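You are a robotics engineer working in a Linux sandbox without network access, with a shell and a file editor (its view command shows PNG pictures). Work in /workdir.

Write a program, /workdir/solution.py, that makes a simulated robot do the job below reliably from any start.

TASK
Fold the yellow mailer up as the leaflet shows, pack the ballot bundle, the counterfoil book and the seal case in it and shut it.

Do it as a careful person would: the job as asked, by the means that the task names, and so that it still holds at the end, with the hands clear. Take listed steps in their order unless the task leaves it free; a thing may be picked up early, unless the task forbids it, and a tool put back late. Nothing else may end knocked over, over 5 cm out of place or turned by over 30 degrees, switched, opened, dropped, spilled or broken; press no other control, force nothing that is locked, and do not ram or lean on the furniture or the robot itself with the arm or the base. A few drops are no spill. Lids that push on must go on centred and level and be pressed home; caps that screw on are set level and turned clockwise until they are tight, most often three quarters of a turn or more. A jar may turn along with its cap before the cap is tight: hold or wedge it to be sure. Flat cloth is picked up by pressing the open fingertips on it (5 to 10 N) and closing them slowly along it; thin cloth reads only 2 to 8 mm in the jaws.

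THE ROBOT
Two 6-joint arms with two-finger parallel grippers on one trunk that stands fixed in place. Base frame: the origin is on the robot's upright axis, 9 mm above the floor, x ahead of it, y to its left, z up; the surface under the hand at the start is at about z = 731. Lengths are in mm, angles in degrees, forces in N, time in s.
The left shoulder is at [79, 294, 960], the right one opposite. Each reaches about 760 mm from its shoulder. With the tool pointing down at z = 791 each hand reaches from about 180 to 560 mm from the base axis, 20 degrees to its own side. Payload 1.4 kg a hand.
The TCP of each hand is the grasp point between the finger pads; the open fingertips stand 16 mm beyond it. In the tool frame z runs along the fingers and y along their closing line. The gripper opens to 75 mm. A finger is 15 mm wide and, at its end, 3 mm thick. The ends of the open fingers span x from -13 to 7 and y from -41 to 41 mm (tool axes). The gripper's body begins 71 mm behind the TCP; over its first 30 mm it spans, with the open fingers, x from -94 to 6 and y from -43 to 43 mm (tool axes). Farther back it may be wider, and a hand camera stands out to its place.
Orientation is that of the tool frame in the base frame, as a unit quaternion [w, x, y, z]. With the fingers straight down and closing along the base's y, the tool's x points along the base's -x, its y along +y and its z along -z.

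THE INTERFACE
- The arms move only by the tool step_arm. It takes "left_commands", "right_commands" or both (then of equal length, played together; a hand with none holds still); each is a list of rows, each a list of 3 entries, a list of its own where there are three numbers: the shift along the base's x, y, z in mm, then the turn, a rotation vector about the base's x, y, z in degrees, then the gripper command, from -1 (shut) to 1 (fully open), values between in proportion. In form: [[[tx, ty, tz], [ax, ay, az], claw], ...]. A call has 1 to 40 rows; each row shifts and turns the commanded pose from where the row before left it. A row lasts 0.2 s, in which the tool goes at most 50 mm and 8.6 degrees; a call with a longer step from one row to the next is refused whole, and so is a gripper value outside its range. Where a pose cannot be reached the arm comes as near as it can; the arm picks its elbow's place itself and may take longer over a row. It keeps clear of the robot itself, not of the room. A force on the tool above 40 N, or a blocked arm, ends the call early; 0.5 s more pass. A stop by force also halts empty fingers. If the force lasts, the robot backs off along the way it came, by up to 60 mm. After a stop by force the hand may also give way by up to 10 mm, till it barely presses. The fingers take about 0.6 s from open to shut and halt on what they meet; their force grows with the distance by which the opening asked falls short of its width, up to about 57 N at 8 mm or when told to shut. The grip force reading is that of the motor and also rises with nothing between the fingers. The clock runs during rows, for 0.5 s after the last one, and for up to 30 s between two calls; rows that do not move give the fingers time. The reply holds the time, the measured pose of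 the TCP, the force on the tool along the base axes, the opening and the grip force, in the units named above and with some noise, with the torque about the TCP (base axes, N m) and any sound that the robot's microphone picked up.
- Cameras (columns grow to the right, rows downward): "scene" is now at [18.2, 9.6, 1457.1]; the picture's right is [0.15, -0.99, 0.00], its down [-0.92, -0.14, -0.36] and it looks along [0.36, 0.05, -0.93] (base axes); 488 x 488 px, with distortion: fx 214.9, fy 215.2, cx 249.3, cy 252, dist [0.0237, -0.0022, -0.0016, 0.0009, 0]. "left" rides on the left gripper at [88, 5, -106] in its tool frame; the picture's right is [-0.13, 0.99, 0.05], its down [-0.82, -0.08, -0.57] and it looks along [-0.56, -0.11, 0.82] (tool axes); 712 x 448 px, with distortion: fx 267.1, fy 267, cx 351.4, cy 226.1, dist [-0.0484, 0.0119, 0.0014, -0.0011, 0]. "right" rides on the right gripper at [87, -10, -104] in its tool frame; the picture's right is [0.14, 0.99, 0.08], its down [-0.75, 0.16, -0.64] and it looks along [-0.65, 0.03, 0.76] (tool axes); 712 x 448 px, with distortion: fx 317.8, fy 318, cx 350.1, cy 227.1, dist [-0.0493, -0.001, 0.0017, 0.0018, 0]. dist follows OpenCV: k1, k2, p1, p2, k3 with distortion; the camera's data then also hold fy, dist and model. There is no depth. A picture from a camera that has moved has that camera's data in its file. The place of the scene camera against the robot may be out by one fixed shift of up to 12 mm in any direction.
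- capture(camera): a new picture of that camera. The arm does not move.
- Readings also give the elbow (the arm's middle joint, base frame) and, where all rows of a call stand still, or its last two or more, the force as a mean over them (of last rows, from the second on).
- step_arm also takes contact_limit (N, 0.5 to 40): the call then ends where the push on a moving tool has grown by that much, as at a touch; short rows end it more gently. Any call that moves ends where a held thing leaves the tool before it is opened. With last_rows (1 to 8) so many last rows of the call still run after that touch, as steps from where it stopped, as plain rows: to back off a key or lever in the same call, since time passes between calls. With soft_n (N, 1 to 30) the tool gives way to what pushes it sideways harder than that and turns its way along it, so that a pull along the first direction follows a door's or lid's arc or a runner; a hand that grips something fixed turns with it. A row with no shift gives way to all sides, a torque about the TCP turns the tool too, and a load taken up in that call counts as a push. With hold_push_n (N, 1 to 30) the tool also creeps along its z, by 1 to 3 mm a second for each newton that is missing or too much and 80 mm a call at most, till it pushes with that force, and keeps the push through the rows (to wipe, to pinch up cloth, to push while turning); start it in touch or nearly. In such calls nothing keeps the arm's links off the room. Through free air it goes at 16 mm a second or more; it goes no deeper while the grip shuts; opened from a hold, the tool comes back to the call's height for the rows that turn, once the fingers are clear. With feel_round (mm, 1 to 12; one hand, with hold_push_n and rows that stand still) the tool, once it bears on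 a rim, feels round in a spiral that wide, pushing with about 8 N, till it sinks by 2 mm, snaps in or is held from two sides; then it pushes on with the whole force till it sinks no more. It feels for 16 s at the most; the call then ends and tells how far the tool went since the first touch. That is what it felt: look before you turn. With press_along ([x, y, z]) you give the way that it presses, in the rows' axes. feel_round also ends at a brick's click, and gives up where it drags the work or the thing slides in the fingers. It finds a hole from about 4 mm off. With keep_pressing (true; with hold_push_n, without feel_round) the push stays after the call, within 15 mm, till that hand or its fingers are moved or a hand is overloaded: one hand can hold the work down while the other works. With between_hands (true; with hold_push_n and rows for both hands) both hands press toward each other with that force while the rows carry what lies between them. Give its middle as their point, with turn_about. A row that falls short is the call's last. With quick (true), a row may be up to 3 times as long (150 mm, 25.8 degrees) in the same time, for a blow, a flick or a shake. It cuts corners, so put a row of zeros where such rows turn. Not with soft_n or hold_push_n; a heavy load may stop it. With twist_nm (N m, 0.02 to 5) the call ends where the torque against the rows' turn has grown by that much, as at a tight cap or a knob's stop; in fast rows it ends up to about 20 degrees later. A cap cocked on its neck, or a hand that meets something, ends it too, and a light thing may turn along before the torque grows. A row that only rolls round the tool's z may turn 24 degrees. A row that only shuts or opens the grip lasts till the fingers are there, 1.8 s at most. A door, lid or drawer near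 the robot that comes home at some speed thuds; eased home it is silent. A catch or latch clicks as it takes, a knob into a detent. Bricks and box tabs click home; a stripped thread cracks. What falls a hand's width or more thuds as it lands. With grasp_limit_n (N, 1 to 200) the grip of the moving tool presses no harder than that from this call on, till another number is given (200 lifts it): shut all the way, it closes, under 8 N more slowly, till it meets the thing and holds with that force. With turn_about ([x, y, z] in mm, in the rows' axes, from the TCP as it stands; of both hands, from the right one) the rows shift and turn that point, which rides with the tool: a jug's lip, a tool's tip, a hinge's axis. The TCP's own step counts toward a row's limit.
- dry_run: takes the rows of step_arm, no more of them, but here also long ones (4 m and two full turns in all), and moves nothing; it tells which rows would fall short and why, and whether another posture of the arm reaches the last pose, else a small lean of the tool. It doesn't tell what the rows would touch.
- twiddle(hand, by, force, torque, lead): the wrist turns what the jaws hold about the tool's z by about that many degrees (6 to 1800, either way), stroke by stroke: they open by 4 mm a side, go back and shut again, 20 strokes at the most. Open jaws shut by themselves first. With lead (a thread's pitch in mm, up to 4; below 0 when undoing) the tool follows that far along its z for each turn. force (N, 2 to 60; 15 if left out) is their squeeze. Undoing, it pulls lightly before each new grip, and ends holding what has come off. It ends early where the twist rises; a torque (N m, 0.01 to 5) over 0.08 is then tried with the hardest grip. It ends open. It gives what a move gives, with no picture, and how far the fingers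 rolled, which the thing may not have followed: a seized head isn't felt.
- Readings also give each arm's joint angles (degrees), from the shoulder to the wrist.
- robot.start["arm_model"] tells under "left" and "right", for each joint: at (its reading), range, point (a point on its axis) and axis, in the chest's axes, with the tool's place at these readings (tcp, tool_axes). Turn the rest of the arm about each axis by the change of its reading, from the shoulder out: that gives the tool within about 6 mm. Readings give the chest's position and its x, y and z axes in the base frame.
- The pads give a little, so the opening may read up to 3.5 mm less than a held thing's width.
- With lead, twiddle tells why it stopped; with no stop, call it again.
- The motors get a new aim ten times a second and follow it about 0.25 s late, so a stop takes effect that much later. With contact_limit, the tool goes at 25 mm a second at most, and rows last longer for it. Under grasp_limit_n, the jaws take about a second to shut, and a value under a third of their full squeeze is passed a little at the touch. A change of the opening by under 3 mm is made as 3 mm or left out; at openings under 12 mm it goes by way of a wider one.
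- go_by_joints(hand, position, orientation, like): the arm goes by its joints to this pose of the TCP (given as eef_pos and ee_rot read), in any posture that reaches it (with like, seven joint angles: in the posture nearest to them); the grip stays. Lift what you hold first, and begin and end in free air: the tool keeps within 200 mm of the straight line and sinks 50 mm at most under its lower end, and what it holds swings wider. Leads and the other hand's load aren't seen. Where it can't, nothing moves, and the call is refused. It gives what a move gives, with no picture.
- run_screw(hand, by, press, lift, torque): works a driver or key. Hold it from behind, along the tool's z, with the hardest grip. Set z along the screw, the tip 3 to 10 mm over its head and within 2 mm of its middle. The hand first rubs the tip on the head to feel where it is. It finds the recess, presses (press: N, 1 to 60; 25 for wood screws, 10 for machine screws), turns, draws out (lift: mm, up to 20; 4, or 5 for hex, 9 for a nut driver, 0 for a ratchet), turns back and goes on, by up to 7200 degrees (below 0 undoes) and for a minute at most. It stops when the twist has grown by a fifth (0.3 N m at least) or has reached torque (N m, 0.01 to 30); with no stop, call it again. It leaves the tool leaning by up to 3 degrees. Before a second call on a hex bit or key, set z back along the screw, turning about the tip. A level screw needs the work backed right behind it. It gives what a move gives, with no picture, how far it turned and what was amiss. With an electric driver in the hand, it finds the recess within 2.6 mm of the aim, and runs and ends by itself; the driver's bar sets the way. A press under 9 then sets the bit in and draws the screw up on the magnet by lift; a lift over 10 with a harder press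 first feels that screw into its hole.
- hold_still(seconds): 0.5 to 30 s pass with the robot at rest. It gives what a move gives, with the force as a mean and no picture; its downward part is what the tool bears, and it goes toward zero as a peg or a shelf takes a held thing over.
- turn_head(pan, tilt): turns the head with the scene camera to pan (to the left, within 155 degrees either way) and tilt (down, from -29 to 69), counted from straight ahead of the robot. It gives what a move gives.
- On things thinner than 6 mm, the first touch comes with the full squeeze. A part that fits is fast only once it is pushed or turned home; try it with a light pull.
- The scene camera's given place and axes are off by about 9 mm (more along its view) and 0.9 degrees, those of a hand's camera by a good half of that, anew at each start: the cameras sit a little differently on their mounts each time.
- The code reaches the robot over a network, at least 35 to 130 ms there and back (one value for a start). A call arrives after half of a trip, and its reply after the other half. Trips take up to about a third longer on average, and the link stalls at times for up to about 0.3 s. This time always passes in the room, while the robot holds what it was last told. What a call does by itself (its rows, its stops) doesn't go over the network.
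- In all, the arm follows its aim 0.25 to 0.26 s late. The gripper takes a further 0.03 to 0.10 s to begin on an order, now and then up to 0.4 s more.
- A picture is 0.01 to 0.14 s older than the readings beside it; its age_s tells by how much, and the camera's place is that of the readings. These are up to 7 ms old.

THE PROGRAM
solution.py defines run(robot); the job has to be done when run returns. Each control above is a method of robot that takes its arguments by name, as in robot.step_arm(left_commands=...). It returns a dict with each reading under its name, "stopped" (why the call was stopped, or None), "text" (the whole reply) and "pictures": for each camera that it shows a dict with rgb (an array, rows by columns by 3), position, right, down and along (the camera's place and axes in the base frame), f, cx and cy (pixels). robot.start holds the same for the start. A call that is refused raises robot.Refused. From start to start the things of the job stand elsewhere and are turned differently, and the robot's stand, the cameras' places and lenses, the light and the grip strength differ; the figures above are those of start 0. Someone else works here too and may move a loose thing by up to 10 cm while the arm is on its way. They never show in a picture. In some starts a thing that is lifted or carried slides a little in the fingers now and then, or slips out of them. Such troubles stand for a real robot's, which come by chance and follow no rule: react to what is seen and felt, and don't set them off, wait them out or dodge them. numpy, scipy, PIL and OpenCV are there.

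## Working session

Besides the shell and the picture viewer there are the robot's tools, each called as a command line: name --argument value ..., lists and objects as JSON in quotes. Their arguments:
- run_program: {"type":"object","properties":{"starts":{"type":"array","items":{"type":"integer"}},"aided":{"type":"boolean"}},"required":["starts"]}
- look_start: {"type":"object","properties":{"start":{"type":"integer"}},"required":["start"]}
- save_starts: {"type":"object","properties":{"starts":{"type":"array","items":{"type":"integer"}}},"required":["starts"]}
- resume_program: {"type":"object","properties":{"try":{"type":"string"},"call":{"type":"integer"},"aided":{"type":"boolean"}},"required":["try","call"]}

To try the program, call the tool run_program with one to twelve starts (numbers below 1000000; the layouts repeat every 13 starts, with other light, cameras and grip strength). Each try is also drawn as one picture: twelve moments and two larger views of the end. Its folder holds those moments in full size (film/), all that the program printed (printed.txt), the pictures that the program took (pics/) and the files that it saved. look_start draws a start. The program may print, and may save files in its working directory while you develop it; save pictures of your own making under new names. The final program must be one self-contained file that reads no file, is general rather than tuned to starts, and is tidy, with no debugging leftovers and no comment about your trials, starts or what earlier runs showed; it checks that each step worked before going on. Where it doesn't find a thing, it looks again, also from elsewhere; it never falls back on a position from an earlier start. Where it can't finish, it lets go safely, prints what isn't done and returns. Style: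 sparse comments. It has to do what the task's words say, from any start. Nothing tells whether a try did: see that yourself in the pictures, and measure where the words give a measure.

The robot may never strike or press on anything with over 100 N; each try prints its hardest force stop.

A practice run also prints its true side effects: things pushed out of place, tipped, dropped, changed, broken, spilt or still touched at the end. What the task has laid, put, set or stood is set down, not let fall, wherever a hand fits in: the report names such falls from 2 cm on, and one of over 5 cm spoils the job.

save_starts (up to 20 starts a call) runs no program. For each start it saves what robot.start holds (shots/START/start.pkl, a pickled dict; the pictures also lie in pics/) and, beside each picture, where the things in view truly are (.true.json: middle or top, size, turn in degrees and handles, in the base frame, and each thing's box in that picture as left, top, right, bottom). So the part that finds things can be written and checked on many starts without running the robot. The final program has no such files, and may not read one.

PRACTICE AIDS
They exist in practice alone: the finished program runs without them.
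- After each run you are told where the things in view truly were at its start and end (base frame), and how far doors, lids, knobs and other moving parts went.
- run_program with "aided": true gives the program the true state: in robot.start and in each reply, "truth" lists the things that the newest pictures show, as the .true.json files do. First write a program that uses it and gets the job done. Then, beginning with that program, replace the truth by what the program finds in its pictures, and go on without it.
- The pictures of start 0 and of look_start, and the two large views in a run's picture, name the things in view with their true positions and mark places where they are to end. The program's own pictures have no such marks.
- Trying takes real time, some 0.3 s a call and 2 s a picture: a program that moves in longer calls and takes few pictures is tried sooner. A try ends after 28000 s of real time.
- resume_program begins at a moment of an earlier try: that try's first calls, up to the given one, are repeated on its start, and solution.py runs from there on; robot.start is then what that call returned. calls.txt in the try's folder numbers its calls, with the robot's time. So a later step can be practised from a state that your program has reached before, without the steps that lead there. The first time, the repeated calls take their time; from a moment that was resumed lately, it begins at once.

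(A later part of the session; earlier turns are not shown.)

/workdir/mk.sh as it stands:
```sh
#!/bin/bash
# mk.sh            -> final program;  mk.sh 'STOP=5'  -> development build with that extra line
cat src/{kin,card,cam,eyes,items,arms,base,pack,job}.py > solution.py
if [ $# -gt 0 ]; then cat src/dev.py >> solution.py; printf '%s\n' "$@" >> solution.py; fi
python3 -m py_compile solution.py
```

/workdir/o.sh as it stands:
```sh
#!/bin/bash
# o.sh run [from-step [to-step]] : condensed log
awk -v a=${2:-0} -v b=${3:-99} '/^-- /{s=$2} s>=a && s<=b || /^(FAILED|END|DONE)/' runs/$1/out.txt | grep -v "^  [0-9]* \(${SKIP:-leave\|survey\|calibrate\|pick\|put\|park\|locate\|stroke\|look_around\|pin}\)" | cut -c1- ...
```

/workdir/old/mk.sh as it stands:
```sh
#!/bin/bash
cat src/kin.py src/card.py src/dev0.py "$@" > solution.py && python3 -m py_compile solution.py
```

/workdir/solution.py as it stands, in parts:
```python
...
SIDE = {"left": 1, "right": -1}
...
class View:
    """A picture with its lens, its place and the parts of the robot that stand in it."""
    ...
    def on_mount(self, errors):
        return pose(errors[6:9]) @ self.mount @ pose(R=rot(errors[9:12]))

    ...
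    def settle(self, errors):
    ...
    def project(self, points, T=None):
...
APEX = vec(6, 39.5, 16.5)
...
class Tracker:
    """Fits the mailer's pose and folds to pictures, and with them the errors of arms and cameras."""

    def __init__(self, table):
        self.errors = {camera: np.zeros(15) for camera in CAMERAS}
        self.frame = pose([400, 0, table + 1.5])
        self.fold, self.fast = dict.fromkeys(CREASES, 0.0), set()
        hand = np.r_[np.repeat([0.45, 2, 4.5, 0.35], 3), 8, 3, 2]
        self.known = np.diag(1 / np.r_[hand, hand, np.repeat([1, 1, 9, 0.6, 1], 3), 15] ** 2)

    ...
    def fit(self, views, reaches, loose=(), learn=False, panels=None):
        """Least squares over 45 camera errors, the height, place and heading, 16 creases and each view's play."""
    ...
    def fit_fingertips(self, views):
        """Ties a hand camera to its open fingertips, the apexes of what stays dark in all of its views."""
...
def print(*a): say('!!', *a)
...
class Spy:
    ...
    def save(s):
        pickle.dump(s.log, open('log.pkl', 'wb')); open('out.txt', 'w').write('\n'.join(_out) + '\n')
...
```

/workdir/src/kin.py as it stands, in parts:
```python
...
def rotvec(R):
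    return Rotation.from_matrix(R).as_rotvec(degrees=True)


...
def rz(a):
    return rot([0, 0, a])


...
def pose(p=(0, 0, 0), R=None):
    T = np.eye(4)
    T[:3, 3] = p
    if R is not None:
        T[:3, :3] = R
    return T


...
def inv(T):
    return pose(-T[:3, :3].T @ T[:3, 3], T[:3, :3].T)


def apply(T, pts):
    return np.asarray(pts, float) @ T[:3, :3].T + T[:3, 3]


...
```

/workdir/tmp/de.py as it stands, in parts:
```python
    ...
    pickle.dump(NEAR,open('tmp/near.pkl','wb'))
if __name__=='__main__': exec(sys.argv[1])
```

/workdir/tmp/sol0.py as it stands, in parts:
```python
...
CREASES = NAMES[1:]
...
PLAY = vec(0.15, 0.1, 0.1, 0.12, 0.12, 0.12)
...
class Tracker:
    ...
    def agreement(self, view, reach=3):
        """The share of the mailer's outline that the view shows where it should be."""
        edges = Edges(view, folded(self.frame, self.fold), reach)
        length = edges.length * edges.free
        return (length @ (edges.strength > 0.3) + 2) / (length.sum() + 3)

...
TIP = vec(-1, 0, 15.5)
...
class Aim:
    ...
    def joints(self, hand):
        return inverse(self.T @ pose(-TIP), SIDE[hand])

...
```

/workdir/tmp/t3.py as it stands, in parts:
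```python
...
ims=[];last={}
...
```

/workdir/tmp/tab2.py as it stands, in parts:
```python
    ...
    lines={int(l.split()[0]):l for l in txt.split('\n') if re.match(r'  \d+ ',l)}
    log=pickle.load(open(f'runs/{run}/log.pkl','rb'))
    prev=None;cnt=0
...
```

```bash
cd /workdir && ./mk.sh && cat > tmp/ft.py <<'EOF'
# replay refine: ft.py RUN...   -> tmp/ft.png
import sys,pickle,copy;exec(open("solution.py").read())
from PIL import Image
np.set_printoptions(precision=1,suppress=True,linewidth=200)
def load(run):
    L=pickle.load(open(f'runs/{run}/log.pkl','rb'));M=pickle.load(open(f'runs/{run}/marks.pkl','rb'))
    m2=[m for m in M if m['next']==3][0];m3=[m for m in M if m['next']==4][0]
    caps=[(e['kw']['camera'],e['reply']['pictures'][e['kw']['camera']],e['last']) for e in L if m2['call']<e['n']<=m3['call'] and e['call']=='capture'][:8]
    return m2,caps
def replay(m2,caps,ims=None,verbose=True):
    box=Tracker(740);vars(box).update(copy.deepcopy(m2['box']));sc=View.__new__(View);vars(sc).update(copy.deepcopy(m2['scene']))
    views=[sc]+[View(*c) for c in caps]
    for v in views: v.settle(box.errors)
    if verbose: print(' before',box.errors['left'],box.errors['right'],round(box.frame[2,3],1))
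    box.fit(views,(50,40,30,20,12,8,5,3,3),learn=True)
    if verbose: print(' fit   ',box.errors['left'],box.errors['right'],round(box.frame[2,3],1))
    for hand in SIDE:
        vs=[v for v in views if v.camera==hand];light=np.max([v.rgb[...,:2].mean(-1) for v in vs],0).astype(np.uint8)
        g0=[vs[0].project(APEX*[1,s,1],vs[0].on_mount(box.errors[hand])) for s in (1,-1)]
        box.fit_fingertips(vs)
        g1=[vs[0].project(APEX*[1,s,1],vs[0].on_mount(box.errors[hand])) for s in (1,-1)]
        if ims is not None:
          for a,b in zip(g0,g1):
            p=cv2.cvtColor(cv2.resize(cv2.getRectSubPix(light,(61,61),a),None,fx=4,fy=4),cv2.COLOR_GRAY2RGB)
            cv2.circle(p,(122,122),3,(255,0,0),-1);cv2.circle(p,tuple((122+4*(b-a)).astype(int).tolist()),3,(0,255,0),-1);ims.append(p)
    if verbose: print(' tips  ',box.errors['left'],box.errors['right'],round(box.frame[2,3],1))
    return box,views
if __name__=='__main__':
    rows=[]
    for run in sys.argv[1:]:
        print(run);ims=[];replay(*load(run),ims);rows.append(np.hstack(ims))
    Image.fromarray(np.vstack(rows)).save('tmp/ft.png')
EOF
python3 tmp/ft.py 095_start89 091_start76 095_start92 095_start93
```

```text
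095_start89
 before [  0.1   0.   -0.   -3.4   0.8  -0.9   1.1  -0.4   6.7   0.1  -0.3  -0.2 -10.   -0.6  -0.2] [-0.   0.2  0.1  0.1 -0.7  1.   1.5  3.4  1.9  0.3 -0.6 -0.4  3.4  0.1  0.2] 748.9
 fit    [  0.1  -0.   -0.1  -3.4   0.6  -0.8   0.8  -1.    9.1   0.1  -0.3  -0.1 -12.2   0.3   0.1] [-0.2 -0.1  0.3  0.6 -0.7  0.8  0.7  3.6  2.8  0.1 -0.5 -0.4  4.2 -0.7 -0.1] 748.6
 tips   [  0.1   0.   -0.2  -3.4   0.6  -1.1   0.3  -2.   12.2   0.2  -0.2  -0.4 -13.2   1.    1.4] [-0.1 -0.2  0.3  0.5 -0.7  0.9  0.7  2.7  2.   0.1 -0.5 -0.5  5.  -1.2 -1.4] 747.9
091_start76
 before [ 0.3 -0.1 -0.1 -3.2  1.  -0.9 -2.9 -0.   1.8 -0.2 -0.1 -0.  -7.4 -0.   0.7] [-0.1  0.3  0.3 -0.1 -0.6  0.7 -3.4  2.3  9.1  0.2 -0.  -0.   8.1  1.2 -0. ] 743.1
 fit    [ 0.2  0.  -0.1 -3.4  0.7 -0.8 -2.7 -0.2  3.2 -0.2 -0.   0.  -8.5  1.   0.7] [-0.2 -0.1  0.4  0.4 -0.6  0.6 -5.2  3.1 11.4  0.2  0.  -0.   8.8  0.2  0. ] 742.6
 tips   [ 0.2  0.1 -0.3 -3.4  0.7 -1.  -2.5 -0.8  5.7 -0.2  0.1 -0.1 -9.5  1.7  1.7] [-0.2 -0.3  0.5  0.4 -0.6  0.7 -5.7  2.2 11.4  0.1  0.1 -0.2  9.4 -0.4 -1. ] 741.8
095_start92
 before [-0.1  0.2  0.3  1.8  0.3  0.5  5.1 -2.6  2.   0.2 -0.1 -0.1  2.3  1.1  0.2] [ 0.   0.3  0.1  0.9 -0.7 -0.3 -2.6  0.3  4.7 -0.   0.1  0.1  2.5 -0.6 -0.5] 734.9
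 fit    [-0.1 -0.1  0.4  2.1  0.4  0.6  4.7 -2.7  2.7  0.2 -0.2 -0.1  2.9  1.7  0.2] [ 0.   0.1 -0.   1.3 -0.7 -0.4 -3.8  0.3  6.8 -0.   0.2  0.1  1.9 -1.1 -0.6] 735.4
 tips   [-0.2 -0.1  0.4  2.1  0.3  0.6  4.5 -2.4  2.8  0.1 -0.2 -0.   3.4  2.2 -0.4] [ 0.   0.1 -0.2  1.4 -0.8 -0.  -4.4 -0.8  9.2  0.   0.4 -0.1  0.9 -1.6  0.1] 734.7
095_start93
 before [-0.3  0.2 -0.   1.7  0.5  1.2  3.3 -2.4 -0.9  0.7  0.   0.   9.4  1.8  0.4] [ 0.2 -0.1 -0.  -3.3 -0.2 -2.8  5.8 -2.  -5.  -0.1 -0.2 -0.2 -9.5 -2.   0.2] 734.4
 fit    [-0.2  0.   0.1  1.6  0.5  1.4  3.2 -1.7 -1.9  0.8 -0.  -0.   8.8  1.7 -0.1] [ 0.2 -0.2  0.2 -3.2 -0.2 -2.9  5.9 -2.6 -6.5 -0.1 -0.2 -0.2 -8.7 -1.3  0.8] 735.7
 tips   [-0.1 -0.1  0.1  1.8  0.4  1.7  3.  -0.4 -2.8  0.8 -0.1  0.2  8.7  1.2  0.1] [ 0.2 -0.4  0.2 -3.  -0.2 -2.5  5.6 -4.5 -7.3 -0.2 -0.1 -0.6 -8.6 -0.8  0.5] 737.0
```

View /workdir/tmp/ft.png

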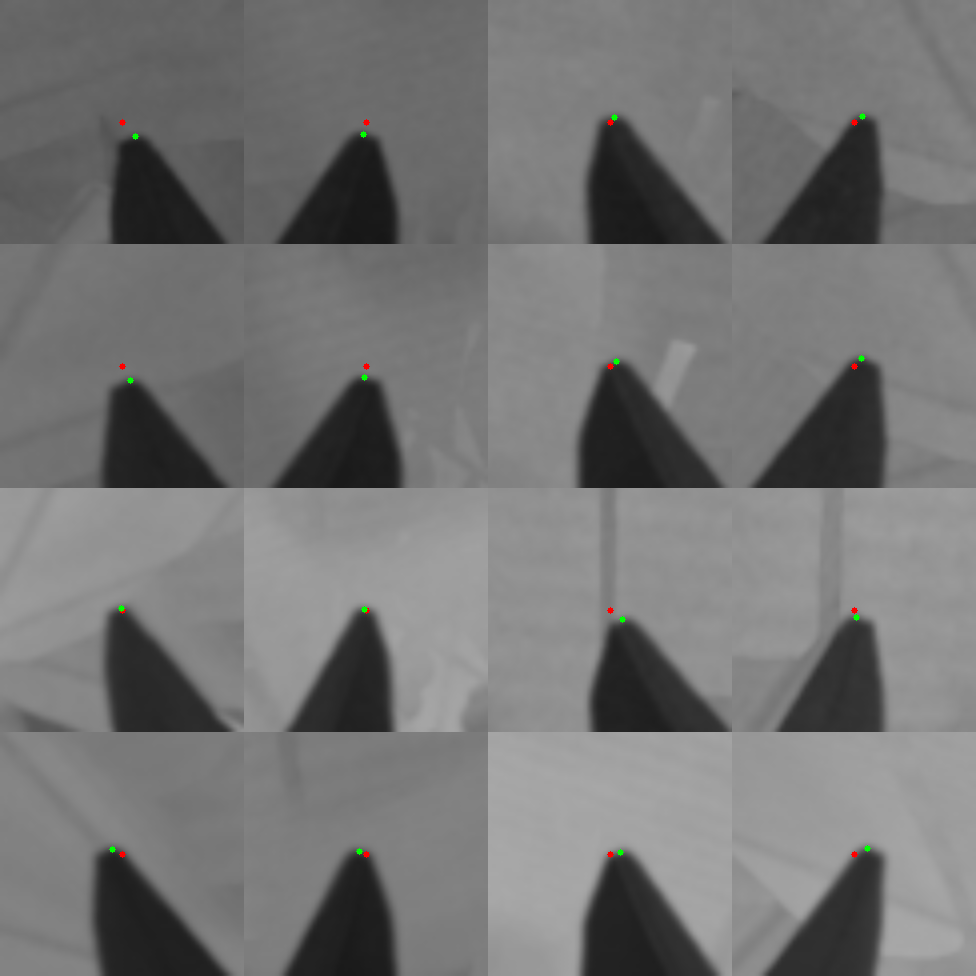

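```bash
cd /workdir && python3 -c "
from PIL import Image
a=Image.open('runs/095_start89/pics/226_scene.png').resize((896,896));b=Image.open('runs/095_start89/pics/224_left.png');c=Image.open('runs/095_start89/pics/232_left.png')
o=Image.new('RGB',(896+712,896));o.paste(a,(0,0));o.paste(b,(896,0));o.paste(c,(896,448));o.save('tmp/a.png')"; for d in runs/*; do s=${d##*start}; if [ $((s%13)) = 11 ] && [ -f $d/out.txt ]; then echo "$d: $(grep lift_wing $d/out.txt | sed -n '2~4p;3~4p' | sed 's/ box.*//; s/ *[0-9]* lift_wing l//' | tr '\n' ' ' | cut -c1-260)"; fi; done
```

```text
runs/069_start11: 
runs/080_start11: [210 161 -5]e[-2 1 10]F[0 1 7]g20 [210 151 5]e[-3 -9 2]F[-3 6 2]g20 [210 161 -5]e[-7 3 10]F[-2 2 6]g20 [210 151 5]e[-3 -10 2]F[-3 6 2]g20 
runs/091_start76: [210 161 -5]e[-2 2 10]F[-1 2 7]g20 [210 151 5]e[-3 -11 2]F[3 4 5]g20 [210 161 -5]e[-4 3 10]F[-2 1 5]g21 [210 151 5]e[-2 -12 2]F[4 5 6]g22 
runs/095_start89: [210 161 -5]e[1 -1 13]F[-2 1 4]g21 [210 151 8]e[-2 -45 11]F[-6 2 1]g21 [210 161 -5]e[-1 2 12]F[-5 1 4]g20 [210 151 7]e[-5 -45 8]F[1 0 -1]g20 [210 161 -5]e[1 1 12]F[0 1 4]g20 [210 151 7]e[-5 -43 13]F[0 1 -1]g20 
```

View /workdir/tmp/a.png

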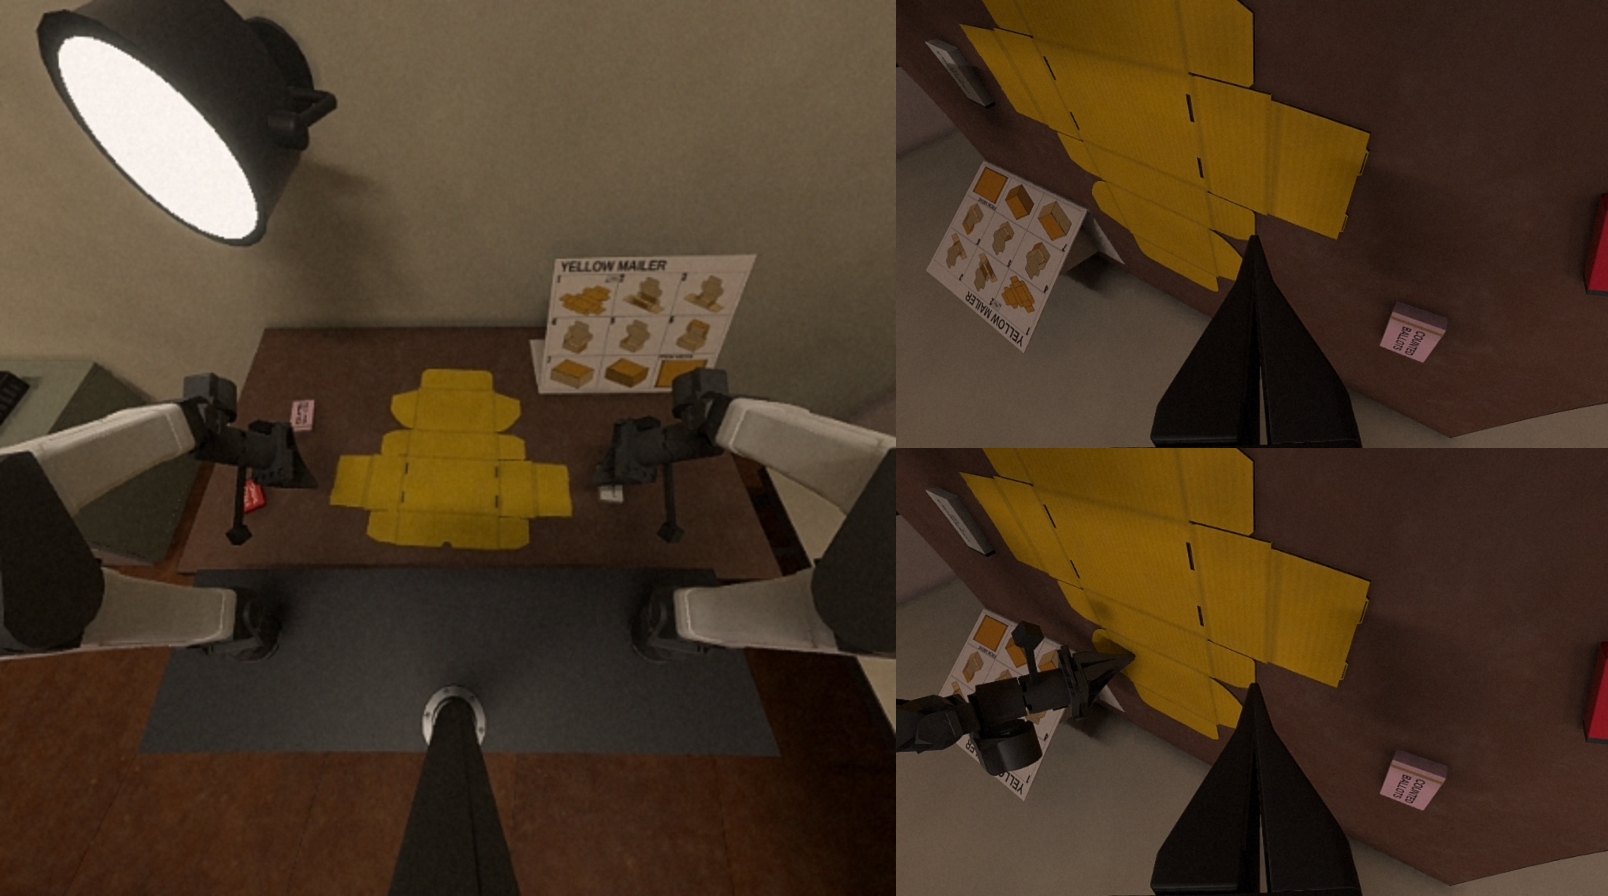

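```bash
cd /workdir && ./o.sh 091_start76 3 4 | head -20; ./o.sh 080_start11 3 4 | head -20; echo; for r in 091_start76 080_start11 093_start78 093_start80; do echo $r; grep "pin l\|stroke" runs/$r/out.txt | grep "\] *e\|F" | awk '/pin l/ && / 1\]e| 73\]e/' | cut -c1-70 | head -5;  done; grep stroke runs/095_start89/out.txt | awk 'NR%5==2' | cut -c1-120 | head
```

```text
-- 3 check the hands against the cameras
 * 144 see 0.98 [367 3 -3] box[-1 1 0]
gauge [6 2 1] [ 0.2  0.1 -0.3 -3.4  0.7 -1.  -2.5 -0.8  5.7 -0.2  0.1 -0.1 -9.5  1.7  1.7] [-0.2 -0.3  0.5  0.4 -0.6  0.7 -5.7  2.2 11.4  0.1  0.1 -0.2  9.4 -0.4 -1. ]
== 3 call 145 t=215
-- 4 lift a wing
 * 151 see 0.96 [368 4 -3] box[-1 -1 0]
  152 lift_wing l[210 162 10]e[-3 1 -3]F[-4 2 1]g20 box[-1 -1 0] 
  153 lift_wing l[210 161 -5]e[-2 2 10]F[-1 2 7]g20 box[-1 -1 0] 
  155 lift_wing l[210 151 5]e[-3 -11 2]F[3 4 5]g20 box[-1 -1 0] 
  156 lift_wing l[210 124 58]e[-9 -34 -5]F[4 0 -1]g20 box[-1 0 0] lw=5
 * 162 see 0.98 [368 4 -3] box[0 0 0] lw=5/nan
 * 168 see 0.97 [369 5 -3] box[-1 0 0]
  169 lift_wing l[210 162 10]e[-4 2 -2]F[-1 1 0]g21 box[-1 0 0] 
  170 lift_wing l[210 161 -5]e[-4 3 10]F[-2 1 5]g21 box[-1 0 0] lw=2
  172 lift_wing l[210 151 5]e[-2 -12 2]F[4 5 6]g22 box[-1 0 0] 
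  173 lift_wing l[210 124 58]e[-5 -14 -3]F[-2 4 0]g21 box[-1 0 0] lw=56
 * 179 see 0.98 [368 4 -3] box[0 0 0] lw=26/nan
== 4 call 180 t=275
DONE
END f=89 b=91 lid=91 tuck=88 lfe=90 lbe=90 lo=90 lt=81 li=98 lw=93 rfe=90 rbe=90 ro=90 rt=89 ri=91 rw=95 wall 1407
-- 3 check the hands against the cameras
 * 142 see 0.98 [363 1 -2] box[0 2 0]
gauge [4 1 1] [  0.2  -0.1  -0.2  -3.5   0.7  -1.1  -1.4   4.2   4.8  -0.7   0.2   0.1 -11.7   0.6   1.5] [-0.3 -0.3  0.6  0.4 -0.7  0.9 -4.   0.3  1.2 -0.2 -0.1  0.1  7.
== 3 call 143 t=213
-- 4 lift a wing
 * 148 see 0.98 [364 2 -2] box[-1 -1 0]
  149 lift_wing l[210 162 10]e[-2 0 -3]F[-1 2 1]g20 box[-1 -1 0] 
  150 lift_wing l[210 161 -5]e[-2 1 10]F[0 1 7]g20 box[-1 -1 0] 
  152 lift_wing l[210 151 5]e[-3 -9 2]F[-3 6 2]g20 box[-1 -1 0] 
  153 lift_wing l[210 124 57]e[-9 -35 -7]F[-4 1 0]g20 box[-1 -1 0] lw=5
 * 159 see 0.98 [364 1 -2] box[0 0 0] lw=5/nan
 * 164 see 0.97 [365 2 -2] box[0 -1 0]
  165 lift_wing l[210 162 10]e[-7 2 -4]F[1 1 3]g20 box[0 -1 0] lw=2
  166 lift_wing l[210 161 -5]e[-7 3 10]F[-2 2 6]g20 box[0 -1 0] 
  168 lift_wing l[210 151 5]e[-3 -10 2]F[-3 6 2]g20 box[0 -1 0] 
  169 lift_wing l[210 124 57]e[-7 -5 -9]F[-3 4 1]g20 box[0 -1 0] lw=46
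 * 175 see 0.98 [365 1 -2] box[0 -1 0] lw=20/nan
== 4 call 176 t=270
DONE
END f=89 b=91 lid=91 tuck=89 lfe=90 lbe=90 lo=90 lt=84 li=95 lw=89 rfe=90 rbe=90 ro=90 rt=88 ri=91 rw=94 wall 1456

091_start76
  283 pin l[0 46 1]e[-3 4 2]F[-1 1 20]g1 box[0 0 0] 
  517 pin l[-52 86 73]e[-3 0 0]F[0 0 8]g0 box[0 0 0] 
080_start11
  280 pin l[0 46 1]e[-4 4 2]F[-2 1 21]g0 box[0 1 0] 
093_start78
  193 pin l[0 46 1]e[-6 4 1]F[-2 0 19]g0 box[1 0 0] 
  415 pin l[-52 86 73]e[-3 1 0]F[0 0 8]g0 box[-1 -1 0] 
093_start80
  249 pin l[0 46 1]e[-7 4 0]F[0 0 19]g0 box[1 -1 -1] 
  485 pin l[-52 86 73]e[-4 1 -1]F[0 1 8]g0 box[-1 -1 -1] 
  74 stroke l[-113 23 1]e[-2 -6 -3]F[0 0 8]g0 r[123 23 1]e[4 4 0]F[1 0 10]g0 box[0 0 0] 
  84 stroke l[-98 61 1]e[-2 -6 -3]F[-1 0 9]g0 r[108 61 1]e[4 8 0]F[2 0 10]g0 box[0 0 0] 
  95 stroke l[-88 76 1]e[-4 -5 -3]F[-1 1 10]g0 r[98 76 1]e[3 8 -1]F[1 -1 9]g0 box[-1 1 -1] 
  106 stroke l[-76 89 1]e[-5 -4 -3]F[-1 -2 8]g0 r[86 89 1]e[2 8 -1]F[2 0 11]g0 box[-1 0 0] 
  117 stroke l[-63 99 1]e[-6 -3 -3]F[-1 0 9]g0 r[73 99 1]e[0 9 -1]F[0 0 10]g0 box[-1 0 0] 
  128 stroke l[-5 195 1]e[-6 -2 -2]F[-3 -2 9]g0 r[-5 195 1]e[-3 10 -2]F[2 3 16]g0 box[0 1 0] 
  138 stroke l[-5 195 1]e[-6 1 -3]F[-1 1 9]g0 r[-5 195 1]e[-6 6 -2]F[-2 3 11]g0 box[0 0 0] 
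```

```bash
cd /workdir && cat src/kin.py; cat tmp/anch2.py | head -40
```

```text
"""Folds the yellow mailer, packs the three election items into it and shuts it."""
import re
from contextlib import suppress
from itertools import product

import cv2
import numpy as np
from scipy import ndimage
from scipy.spatial.transform import Rotation

SIDE = {"left": 1, "right": -1}
DOWN = np.diag([-1.0, 1.0, -1.0])
LIMITS = np.array([[-148, 173], [-88, 118], [2, 175], [-88, 88], [2, 178], [-118, 118]], float)
Q_REF = np.array([0, 0, 90, 90, 90, 0.0])
JOINT_AT = np.array([[60, 300, 919], [80, 300, 960], [80, 300, 1224],
                     [325, 300, 1284], [325, 300, 1210], [325, 300, 1210]], float)
JOINT_AXIS = np.array([[0, 0, -1], [0, 1, 0], [0, 1, 0], [0, 1, 0], [1, 0, 0], [0, 0, 1]], float)
TCP_REF = np.array([281, 300, 1043.7])
TRUNK_EDGE = np.array([163, 0, 850.0])


def vec(*a):
    return np.array(a, float)


def norm(v):
    return np.linalg.norm(v, axis=-1)


def unit(v):
    return np.asarray(v, float) / np.maximum(norm(v), 1e-9)[..., None]


def dot(a, b):
    return np.sum(a * b, -1)


def lookup(x, *rows):
    """Interpolates in a table whose first column is x."""
    rows = np.array(rows, float)
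    return [np.interp(x, rows[:, 0], column) for column in rows.T[1:]]


def rot(v):
    return cv2.Rodrigues(np.radians(np.asarray(v, float)))[0]


def rotvec(R):
    return Rotation.from_matrix(R).as_rotvec(degrees=True)


def rx(a):
    return rot([a, 0, 0])


def ry(a):
    return rot([0, a, 0])


def rz(a):
    return rot([0, 0, a])


def sin(a):
    return np.sin(np.radians(a))


def cos(a):
    return np.cos(np.radians(a))


def atan(y, x):
    return np.degrees(np.arctan2(y, x))


def wrap(a):
    return (a + 180) % 360 - 180


def pose(p=(0, 0, 0), R=None):
    T = np.eye(4)
    T[:3, 3] = p
    if R is not None:
        T[:3, :3] = R
    return T


def heading(T):
    return atan(T[1, 0], T[0, 0])


def inv(T):
    return pose(-T[:3, :3].T @ T[:3, 3], T[:3, :3].T)


def apply(T, pts):
    return np.asarray(pts, float) @ T[:3, :3].T + T[:3, 3]


def about(point, turn):
    R = rot(turn)
    return pose(np.asarray(point, float) - R @ point, R)


def mirrored(T, side=-1):
    M = np.diag([1.0, side, 1.0, 1.0])
    return M @ T @ M


def blend(A, B, s):
    return pose(A[:3, 3] + s * (B[:3, 3] - A[:3, 3]), rot(s * rotvec(B[:3, :3] @ A[:3, :3].T)) @ A[:3, :3])


def twist(A, B):
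    """The small move from pose A to pose B, as a shift and a turn about the origin."""
    D = B @ inv(A)
    return np.r_[D[:3, 3], D[2, 1], D[0, 2], D[1, 0]]


def reading(reply, hand):
    w, x, y, z = reply[hand + "_ee_rot"]
    return pose(reply[hand + "_eef_pos"], Rotation.from_quat([x, y, z, w]).as_matrix())


def links(q):
    frames, T = [], np.eye(4)
    for at, axis, a in zip(JOINT_AT, JOINT_AXIS, q - Q_REF):
        T = T @ about(at, axis * a)
        frames.append(T)
    return frames


def forward(q, side):
    return mirrored(links(q)[-1] @ pose(TCP_REF, DOWN), side)


def inverse(T, side):
    """Joint angles for a tool pose, and how many degrees they keep from their ends."""
    T = mirrored(T, side)
    w = apply(T, [-44, 0, -166.3]) - [60, 300, 960]
    turn = atan(w[1], w[0])
    M = rz(-turn) @ T[:3, :3] @ DOWN
    pitch, swing, roll = atan(M[0, 2], M[2, 2]), atan(-M[1, 2], np.hypot(M[1, 0], M[1, 1])), atan(M[1, 0], M[1, 1])
    r, z = np.hypot(w[0], w[1]) - 20 + 74 * sin(pitch), w[2] + 74 * cos(pitch)
    fore, span = np.hypot(245, 60), np.hypot(r, z)
    bend = np.degrees(np.arccos(np.clip((span ** 2 - 264 ** 2 - fore ** 2) / (2 * 264 * fore), -1, 1)))
    q2 = atan(r, z) - atan(fore * sin(bend), 264 + fore * cos(bend))
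    q3 = bend + atan(60, 245)
    q = vec(-turn, q2, q3, pitch + 180 - q2 - q3, 90 + swing, roll)
    return q, min(np.min(q - LIMITS[:, 0]), np.min(LIMITS[:, 1] - q), 264 + fore - span)


def jacobian(q, side, point):
    """Millimetres that a point of the hand goes for each radian of each joint."""
    flip = vec(1, side, 1)
    return np.array([np.cross(T[:3, :3] @ axis, point * flip - apply(T, at)) * flip
                     for T, at, axis in zip(links(q), JOINT_AT, JOINT_AXIS)]).T


def bulk(q, side, opening):
    """Balls (centre, radius) that fill the gripper, and those that fill the rest of the arm."""
    gripper = [(x, y, -85, 33) for x in (-20, -70) for y in (-25, 25)]
    for z, out, radius, xs in ((12, 2, 6, (0,)), (3, 4, 7, (1, -9)), (-7, 6, 9, (0, -14)), (-19, 8, 11, (-2, -16, -30)),
                               (-35, 11, 15, (-4, -26, -48)), (-56, 14, 22, (-8, -44, -80))):
        gripper += [(x, s * (opening / 2 + out), z, radius) for x in xs for s in (1, -1)]
    wrist = [(-44, 0, z, 38) for z in range(-240, -100, 30)] + [(-90, 0, -166, 42), (95, 0, -118, 30)]
    balls = np.array(gripper + wrist + [(x, 0, -117, 15) for x in (10, 30, 50, 70)], float)
    balls[:, :3] = apply(forward(q, side), balls[:, :3])
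    joints = [apply(T, at) * [1, side, 1] for T, at in zip(links(q), JOINT_AT)]
    arm = [(*p, 68) for a, b in zip(joints[1:3], joints[2:4]) for p in np.linspace(a, b, 7)]
    return balls[:len(gripper)], np.vstack([balls[len(gripper):], arm])
exec(open('tmp/anch.py').read().split("if __name__=='__main__'")[0])
def rep2(name,a):
    A=a.within(B);w,ax,q,m=motor(A);o=[]
    for lid in (0,6,12,18):
        mc=min(clr(w,ax,tuckpts(lid,t)) for t in range(30,140,10));hc=99
        for t in range(40,140,10):
            f={k:0 for k in CREASES};f.update(back=90,lid=lid,tuck=t)
            hc=min([hc,*clearance(a.T,9,f,[n for n in NAMES if n!='tuck'],99).values()])
        o.append((round(mc),round(hc)))
    f=dict(ERECT,**{'left wing':92,'right wing':92})
    builtins.print(name,'q',np.round(q),'m',round(m),'plate',round(plate(A.T@pose(-TIP))),'table',round(apply(A.T@pose(-TIP),REAL)[:,2].min()-740),o,{k:round(v) for k,v in clearance(a.T,9,f,[n for n in NAMES if n not in('front','left wing')],12).items()})
rep2('front35',aim([-66.5,55,42],35,0,-90))
for t,v,z in((45,60,48),(50,65,54),(55,62,55),(60,58,56),(65,55,58)): rep2(f'front {t} {v}',aim([-66.5,v,z],t,0,-90))
for l,u,z in((45,-14,51),(45,-26,57),(50,-24,58),(55,-20,58),(55,-14,54),(60,-14,58)): rep2(f'side {l} {u}',aim([u,104.7,z],0,l))
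```

```bash
cd /workdir && cat > tmp/ft2.py <<'EOF'
# residual pose of each hand view in a run, against the true mailer frame: displacement of the fingertip (box axes), joint play
import sys;sys.path.insert(0,'tmp')
from ft import *
import ft
for run in sys.argv[2:]:
    hand=sys.argv[1]
    L=pickle.load(open(f'runs/{run}/log.pkl','rb'));M=pickle.load(open(f'runs/{run}/marks.pkl','rb'))
    m3=[m for m in M if m['next']==4][0];print(run,m3['box']['errors'][hand])
    tf=lambda m:pose(m['centre'],rz(m['yaw']+90))
    G=m3['box']['frame']@inv(tf(m3['truth']['yellow mailer']));G=pose(m3['box']['frame'][:3,3]-tf(m3['truth']['yellow mailer'])[:3,3]) if 0 else G
    ft.PLAY[:]=3
    for e in L:
        if e['call']!='capture' or e['kw']['camera']!=hand or e['n']>m3['call']+8: continue
        t=[t for t in e['reply'].get('truth',[]) if t['name']=='yellow mailer']
        if not t: continue
        box=Tracker(740);vars(box).update(copy.deepcopy(m3['box']));F=G@tf(t[0]);box.frame=F.copy()
        v=View(hand,e['reply']['pictures'][hand],e['last']);v.settle(box.errors);T0=v.T.copy();box.fast=set(CREASES)
        box.fit([v],(20,12,8,5,3,3))
        T1=F@inv(box.frame)@v.T; tip=apply(T0@inv(v.on_mount(box.errors[hand])),TIP);D=T1@inv(T0)
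        print(e['n'],'q',np.round(v.joints[hand]),'tip',np.round(tip),'d',apply(D,tip)-tip,'r',rotvec(D[:3,:3]),round(box.agreement(v),2))
EOF
python3 tmp/ft2.py left 095_start89 091_start76 093_start80
```

```text
095_start89 [  0.1   0.   -0.2  -3.4   0.6  -1.1   0.3  -2.   12.2   0.2  -0.2  -0.4 -13.2   1.    1.4]
5 q [ -5.   8. 120.  38.  60.   3.] tip [369. 236. 889.] d [-2.7 -0.5 -0.8] r [ 0.  -0.1  0.8] 0.98
8 q [ 25.  -0. 147.  -2.  76. -54.] tip [359. 148. 837.] d [-1.5 -0.8 -1.1] r [-0.1  0.   0.7] 0.98
11 q [ 30.  10. 116.  41.  86.   2.] tip [330. 124. 871.] d [-1.4 -1.2 -1.3] r [ 0.1 -0.1  0.4] 0.99
14 q [-10.  40.  98.  61.  38.  67.] tip [411. 194. 875.] d [-0.9 -1.3 -1.3] r [-0.  -0.4  0.2] 0.99
19 q [-10.  40.  90.  27.  76. -23.] tip [542. 359. 809.] d [-5.3  0.3 -0.3] r [-0.3  0.3  0.7] 0.99
21 q [-10.  54.  64.  39.  74. -27.] tip [599. 371. 810.] d [-5.1  2.7 -1.2] r [-0.4  0.8  0.5] 0.97
33 q [ -9.   8. 121.  41.  58.  -0.] tip [354. 252. 880.] d [-3.  -2.2 -0.5] r [ 0.  -0.1  0.5] 0.99
40 q [-18.  22. 116.  47.  59. -93.] tip [369. 350. 812.] d [-2.4 -0.6 -0.5] r [-0.4 -0.3  0.5] 0.98
52 q [ -8.   8. 121.  41.  58.   0.] tip [355. 252. 881.] d [-3.8 -2.5 -0.6] r [ 0.1 -0.1  0.6] 0.98
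68 q [ -8.   8. 121.  41.  58.   0.] tip [354. 252. 881.] d [-3.8 -2.3 -0.5] r [ 0.  -0.2  0.6] 0.98
73 q [ -1.  33. 106.  35.  75.   2.] tip [419. 263. 788.] d [-1.1 -0.4 -0.6] r [-0.1 -0.1  0.6] 0.99
79 q [ -8.  12. 117.  41.  59.   1.] tip [372. 251. 878.] d [-4.6 -2.5 -0.3] r [ 0.  -0.1  1.1] 0.99
83 q [  5.  47.  80.  50.  73. -12.] tip [472. 220. 791.] d [-0.9  0.9 -2.2] r [-0.3  0.1  1.1] 0.99
90 q [ -9.   5. 125.  40.  58.  -1.] tip [338. 252. 880.] d [-1.4  0.1 -0.7] r [-0.  -0.1  0.1] 0.98
94 q [ 6. 46. 81. 49. 73. -8.] tip [471. 212. 791.] d [ 1.3  1.7 -1.5] r [-0.2  0.2  0.3] 0.97
101 q [ -9.   4. 126.  40.  58.  -0.] tip [334. 252. 880.] d [-2.3 -0.2 -0.4] r [-0.  -0.   0.2] 0.99
105 q [ 8. 43. 86. 46. 74. -3.] tip [460. 200. 792.] d [ 0.2  1.6 -1.4] r [-0.2  0.1  0.2] 0.99
112 q [ -9.   3. 127.  41.  58.  -1.] tip [328. 251. 879.] d [-3.7 -1.4 -0.5] r [-0.1 -0.   0.7] 0.99
116 q [ 8. 40. 91. 42. 75.  1.] tip [449. 194. 791.] d [-1.8  1.3 -1.1] r [-0.1  0.1  0.9] 0.98
123 q [ -9.   4. 128.  40.  58.  -1.] tip [327. 252. 875.] d [-1.3 -0.4 -0.8] r [-0.1 -0.   0.2] 0.98
127 q [  1.  52.  71.  51.  67. -29.] tip [518. 239. 788.] d [-1.4  1.2 -0.9] r [-0.1  0.1  0.5] 0.98
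133 q [-10.  -1. 131.  41.  58.  -2.] tip [311. 253. 881.] d [-3.  -2.4 -0.6] r [-0.  -0.1  0.6] 0.98
137 q [  6.  31. 107.  36.  75.  -1.] tip [401. 219. 790.] d [-1.5  0.  -0.4] r [-0.1  0.   1. ] 0.99
143 q [-10.  -1. 131.  41.  58.  -1.] tip [308. 252. 879.] d [-0.7 -0.3  0. ] r [ 0.  -0.1 -0. ] 0.99
148 q [ 22.  25. 116.  33.  84.  20.] tip [346. 148. 790.] d [ 0.2  0.5 -0.4] r [-0.   0.1  0.3] 0.99
151 q [ 20.   2. 140.   6.  71. -60.] tip [375. 158. 843.] d [-0.8  0.2 -1.3] r [-0.1  0.1  0. ] 0.98
154 q [  0.  53.  76.  51.  34. -32.] tip [484. 165. 816.] d [ 0.4  0.  -1.5] r [-0.1 -0.1 -0.1] 0.98
157 q [ -6.  23. 133.  22.  48.  77.] tip [346. 181. 822.] d [-0.  -1.  -0.8] r [-0.1 -0.1 -0.1] 0.99
160 q [-10.   0. 131.  40.  58.  -1.] tip [312. 251. 876.] d [-0.9 -0.5  0.5] r [-0. -0. -0.] 0.99
168 q [-10.   0. 131.  41.  58.  -1.] tip [311. 253. 877.] d [-0.8 -0.3  0.1] r [-0.  -0.1 -0. ] 0.99
091_start76 [ 0.2  0.1 -0.3 -3.4  0.7 -1.  -2.5 -0.8  5.7 -0.2  0.1 -0.1 -9.5  1.7  1.7]
5 q [ -4.   8. 119.  39.  60.   3.] tip [375. 236. 889.] d [ 1.3  1.1 -0.5] r [-0.   0.1  0.2] 0.98
8 q [ 26.  -1. 147.  -2.  77. -53.] tip [362. 146. 838.] d [-0.3  0.4 -0.4] r [-0.1  0.1  0.3] 0.98
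11 q [ 30.  10. 115.  41.  86.   1.] tip [335. 124. 872.] d [-0.5 -0.1 -1. ] r [ 0.2 -0.1 -0. ] 0.99
14 q [-10.  41.  98.  60.  38.  67.] tip [415. 194. 872.] d [ 0.   0.3 -1.5] r [-0.2 -0.4 -0. ] 0.98
18 q [-10.  41.  90.  26.  75. -26.] tip [544. 359. 801.] d [-3.5  0.7  0.3] r [-0.2  0.5  0.3] 0.98
30 q [ -8.   9. 121.  40.  58.   0.] tip [359. 252. 878.] d [-0.5 -1.  -0.8] r [-0.1  0.   0.1] 0.97
34 q [-18.  22. 119.  42.  59. -88.] tip [375. 345. 803.] d [-1.3 -0.5 -0.3] r [-0.4 -0.3  0.3] 0.97
46 q [ -8.   8. 121.  40.  58.   0.] tip [359. 250. 880.] d [-0.4 -0.9 -0.5] r [-0.1  0.   0.1] 0.97
62 q [ -8.   8. 121.  40.  58.   0.] tip [359. 251. 880.] d [-0.5 -1.1 -0.5] r [-0.1  0.   0.1] 0.97
67 q [ -1.  33. 106.  34.  75.   3.] tip [422. 261. 783.] d [ 1.4  0.3 -0.9] r [-0.2 -0.   0.1] 0.99
73 q [ -8.   8. 123.  40.  58.   0.] tip [353. 251. 876.] d [-2.  -0.7 -0.6] r [-0.1 -0.1  0.6] 0.98
77 q [  7.  44.  86.  46.  73. -10.] tip [461. 210. 782.] d [ 0.6  2.1 -1.3] r [-0.2  0.2  0.8] 0.97
83 q [-10.   1. 130.  40.  58.  -1.] tip [320. 253. 880.] d [-4.1 -2.2 -0.1] r [ 0.1 -0.1  0.7] 0.98
87 q [ 9. 41. 92. 41. 74. -3.] tip [447. 189. 780.] d [-0.   1.2 -0.6] r [-0.1  0.2  0.7] 0.97
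94 q [-10.  -1. 131.  40.  58.  -1.] tip [315. 252. 879.] d [-1.2 -0.3 -0.5] r [-0.1  0.   0. ] 0.99
98 q [11. 39. 97. 39. 75.  2.] tip [433. 179. 782.] d [ 0.4  1.2 -0.7] r [-0.1  0.2  0.2] 0.99
104 q [-10.  -1. 132.  40.  58.  -1.] tip [309. 252. 877.] d [-2.5 -0.5 -0.8] r [-0.1  0.   0.5] 0.98
108 q [  6.  60.  57.  65.  72. -29.] tip [508. 214. 782.] d [-2.   1.9 -0.2] r [-0.   0.1  0.8] 0.99
114 q [-10.  -1. 132.  40.  58.  -1.] tip [311. 252. 878.] d [-0.2 -1.  -0.9] r [-0.  -0.1  0. ] 0.98
118 q [  8.  31. 110.  33.  75.   2.] tip [399. 206. 781.] d [0.4 0.3 0.4] r [0.1 0.1 0.3] 0.98
125 q [-10.  -1. 132.  40.  58.  -2.] tip [311. 252. 877.] d [-0.7 -1.   0.6] r [ 0.1 -0.   0.1] 0.97
130 q [ 22.  25. 118.  30.  84.  21.] tip [344. 146. 781.] d [ 0.7  0.7 -0.3] r [-0.   0.2  0.3] 0.99
133 q [ 21.   3. 143.   3.  72. -58.] tip [372. 154. 834.] d [-1.4  0.1 -1.4] r [-0.1  0.  -0. ] 0.98
136 q [  0.  51.  80.  47.  35. -31.] tip [483. 162. 810.] d [ 0.1  0.  -1.2] r [-0.1 -0.2 -0. ] 0.97
139 q [ -6.  23. 136.  18.  48.  79.] tip [345. 177. 816.] d [-0.3 -0.3 -1.1] r [-0.2 -0.1 -0.1] 0.99
142 q [-10.  -1. 132.  40.  58.  -1.] tip [310. 251. 876.] d [-0.9 -1.2  0.3] r [-0. -0.  0.] 0.97
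151 q [-10.  -1. 132.  41.  58.  -2.] tip [308. 251. 877.] d [-1.  -1.2  0.5] r [ 0.  -0.1  0. ] 0.96
093_start80 [-0.1 -0.2  0.1  1.8  0.4  1.8 -8.  -2.7  5.8 -0.3  0.2  0.2 11.7  0.8 -1.3]
5 q [ -4.   8. 119.  39.  60.   4.] tip [372. 231. 887.] d [ 2.8 -0.6  0.1] r [0.  0.  0.1] 0.98
8 q [ 25.  -0. 147.  -2.  77. -53.] tip [362. 156. 822.] d [ 3.  -1.3 -0.1] r [0.2 0.1 0.1] 0.97
11 q [ 30.  10. 116.  41.  87.   1.] tip [333. 136. 866.] d [ 1.9 -0.  -0.7] r [ 0.1 -0.  -0.4] 0.99
14 q [-10.  41.  98.  61.  38.  67.] tip [426. 192. 877.] d [ 3.  -2.9 -1.8] r [-0.  -0.3 -0.4] 1.0
19 q [ -3.  61.  52.  52. 129.  68.] tip [606. 417. 808.] d [ 0. -0.  0.] r [0. 0. 0.] 0.67
27 q [ -9.   1. 129.  36.  58.  -4.] tip [342. 252. 877.] d [ 2.1 -2.1 -0.1] r [-0.  -0.1  0. ] 0.98
34 q [ -9.   2. 128.  36.  58.  -4.] tip [342. 252. 877.] d [ 3.3 -1.3 -0.3] r [-0.1 -0.1 -0.8] 0.98
44 q [ -9.   2. 129.  36.  58.  -4.] tip [340. 250. 876.] d [ 2.7 -1.7 -0.2] r [-0.  -0.  -0.6] 0.98
51 q [ -2.  57.  57.  60. 119.  79.] tip [572. 370. 807.] d [ 3.4 -2.8 -2.3] r [-0.1 -0.1 -0.7] 0.98
63 q [ -9.   1. 129.  36.  58.  -4.] tip [339. 251. 878.] d [ 2.7 -1.3 -0.2] r [-0.  -0.1 -0.6] 0.98
79 q [ -9.   1. 129.  36.  58.  -4.] tip [339. 251. 878.] d [ 2.6 -1.3 -0.3] r [-0.  -0.1 -0.5] 0.99
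84 q [-15.  23. 121.  27.  74.  -8.] tip [379. 338. 786.] d [ 4.5 -2.9  0.1] r [-0.3 -0.  -0.6] 0.99
90 q [-11.  -6. 135.  37.  58.  -5.] tip [310. 252. 877.] d [ 2.7 -0.6  0.7] r [ 0.  -0.1 -0.8] 0.98
94 q [  5.  17. 129.  20.  77.   8.] tip [358. 228. 786.] d [ 3.8 -0.3  0.5] r [-0.1  0.  -0.6] 0.99
100 q [-10.  -5. 135.  37.  58.  -5.] tip [309. 251. 877.] d [-0.8 -0.8  0.7] r [ 0.  -0.1  0. ] 0.98
105 q [ 24.  19. 126.  23.  85.  24.] tip [337. 150. 787.] d [ 0.6  1.  -0.3] r [0.1 0.  0.3] 0.99
108 q [ 24.  -5. 148.  -1.  76. -56.] tip [363. 160. 838.] d [-0.1  0.4 -1.7] r [-0.1  0.1 -0. ] 0.97
111 q [ -1.  43.  94.  33.  35. -30.] tip [474. 173. 817.] d [ 0.4 -0.3 -1.8] r [-0.2 -0.  -0.1] 0.96
114 q [ -7.  16. 145.   9.  49.  79.] tip [334. 180. 818.] d [ 0.3 -1.  -1.1] r [-0.3  0.  -0.1] 0.99
117 q [-10.  -5. 135.  37.  58.  -5.] tip [313. 251. 877.] d [-0.4 -0.3  0.5] r [-0.1 -0.   0. ] 0.99
125 q [-10.  -5. 135.  37.  58.  -5.] tip [313. 251. 878.] d [-0.9 -1.   1.3] r [-0.  -0.1  0. ] 0.98
```

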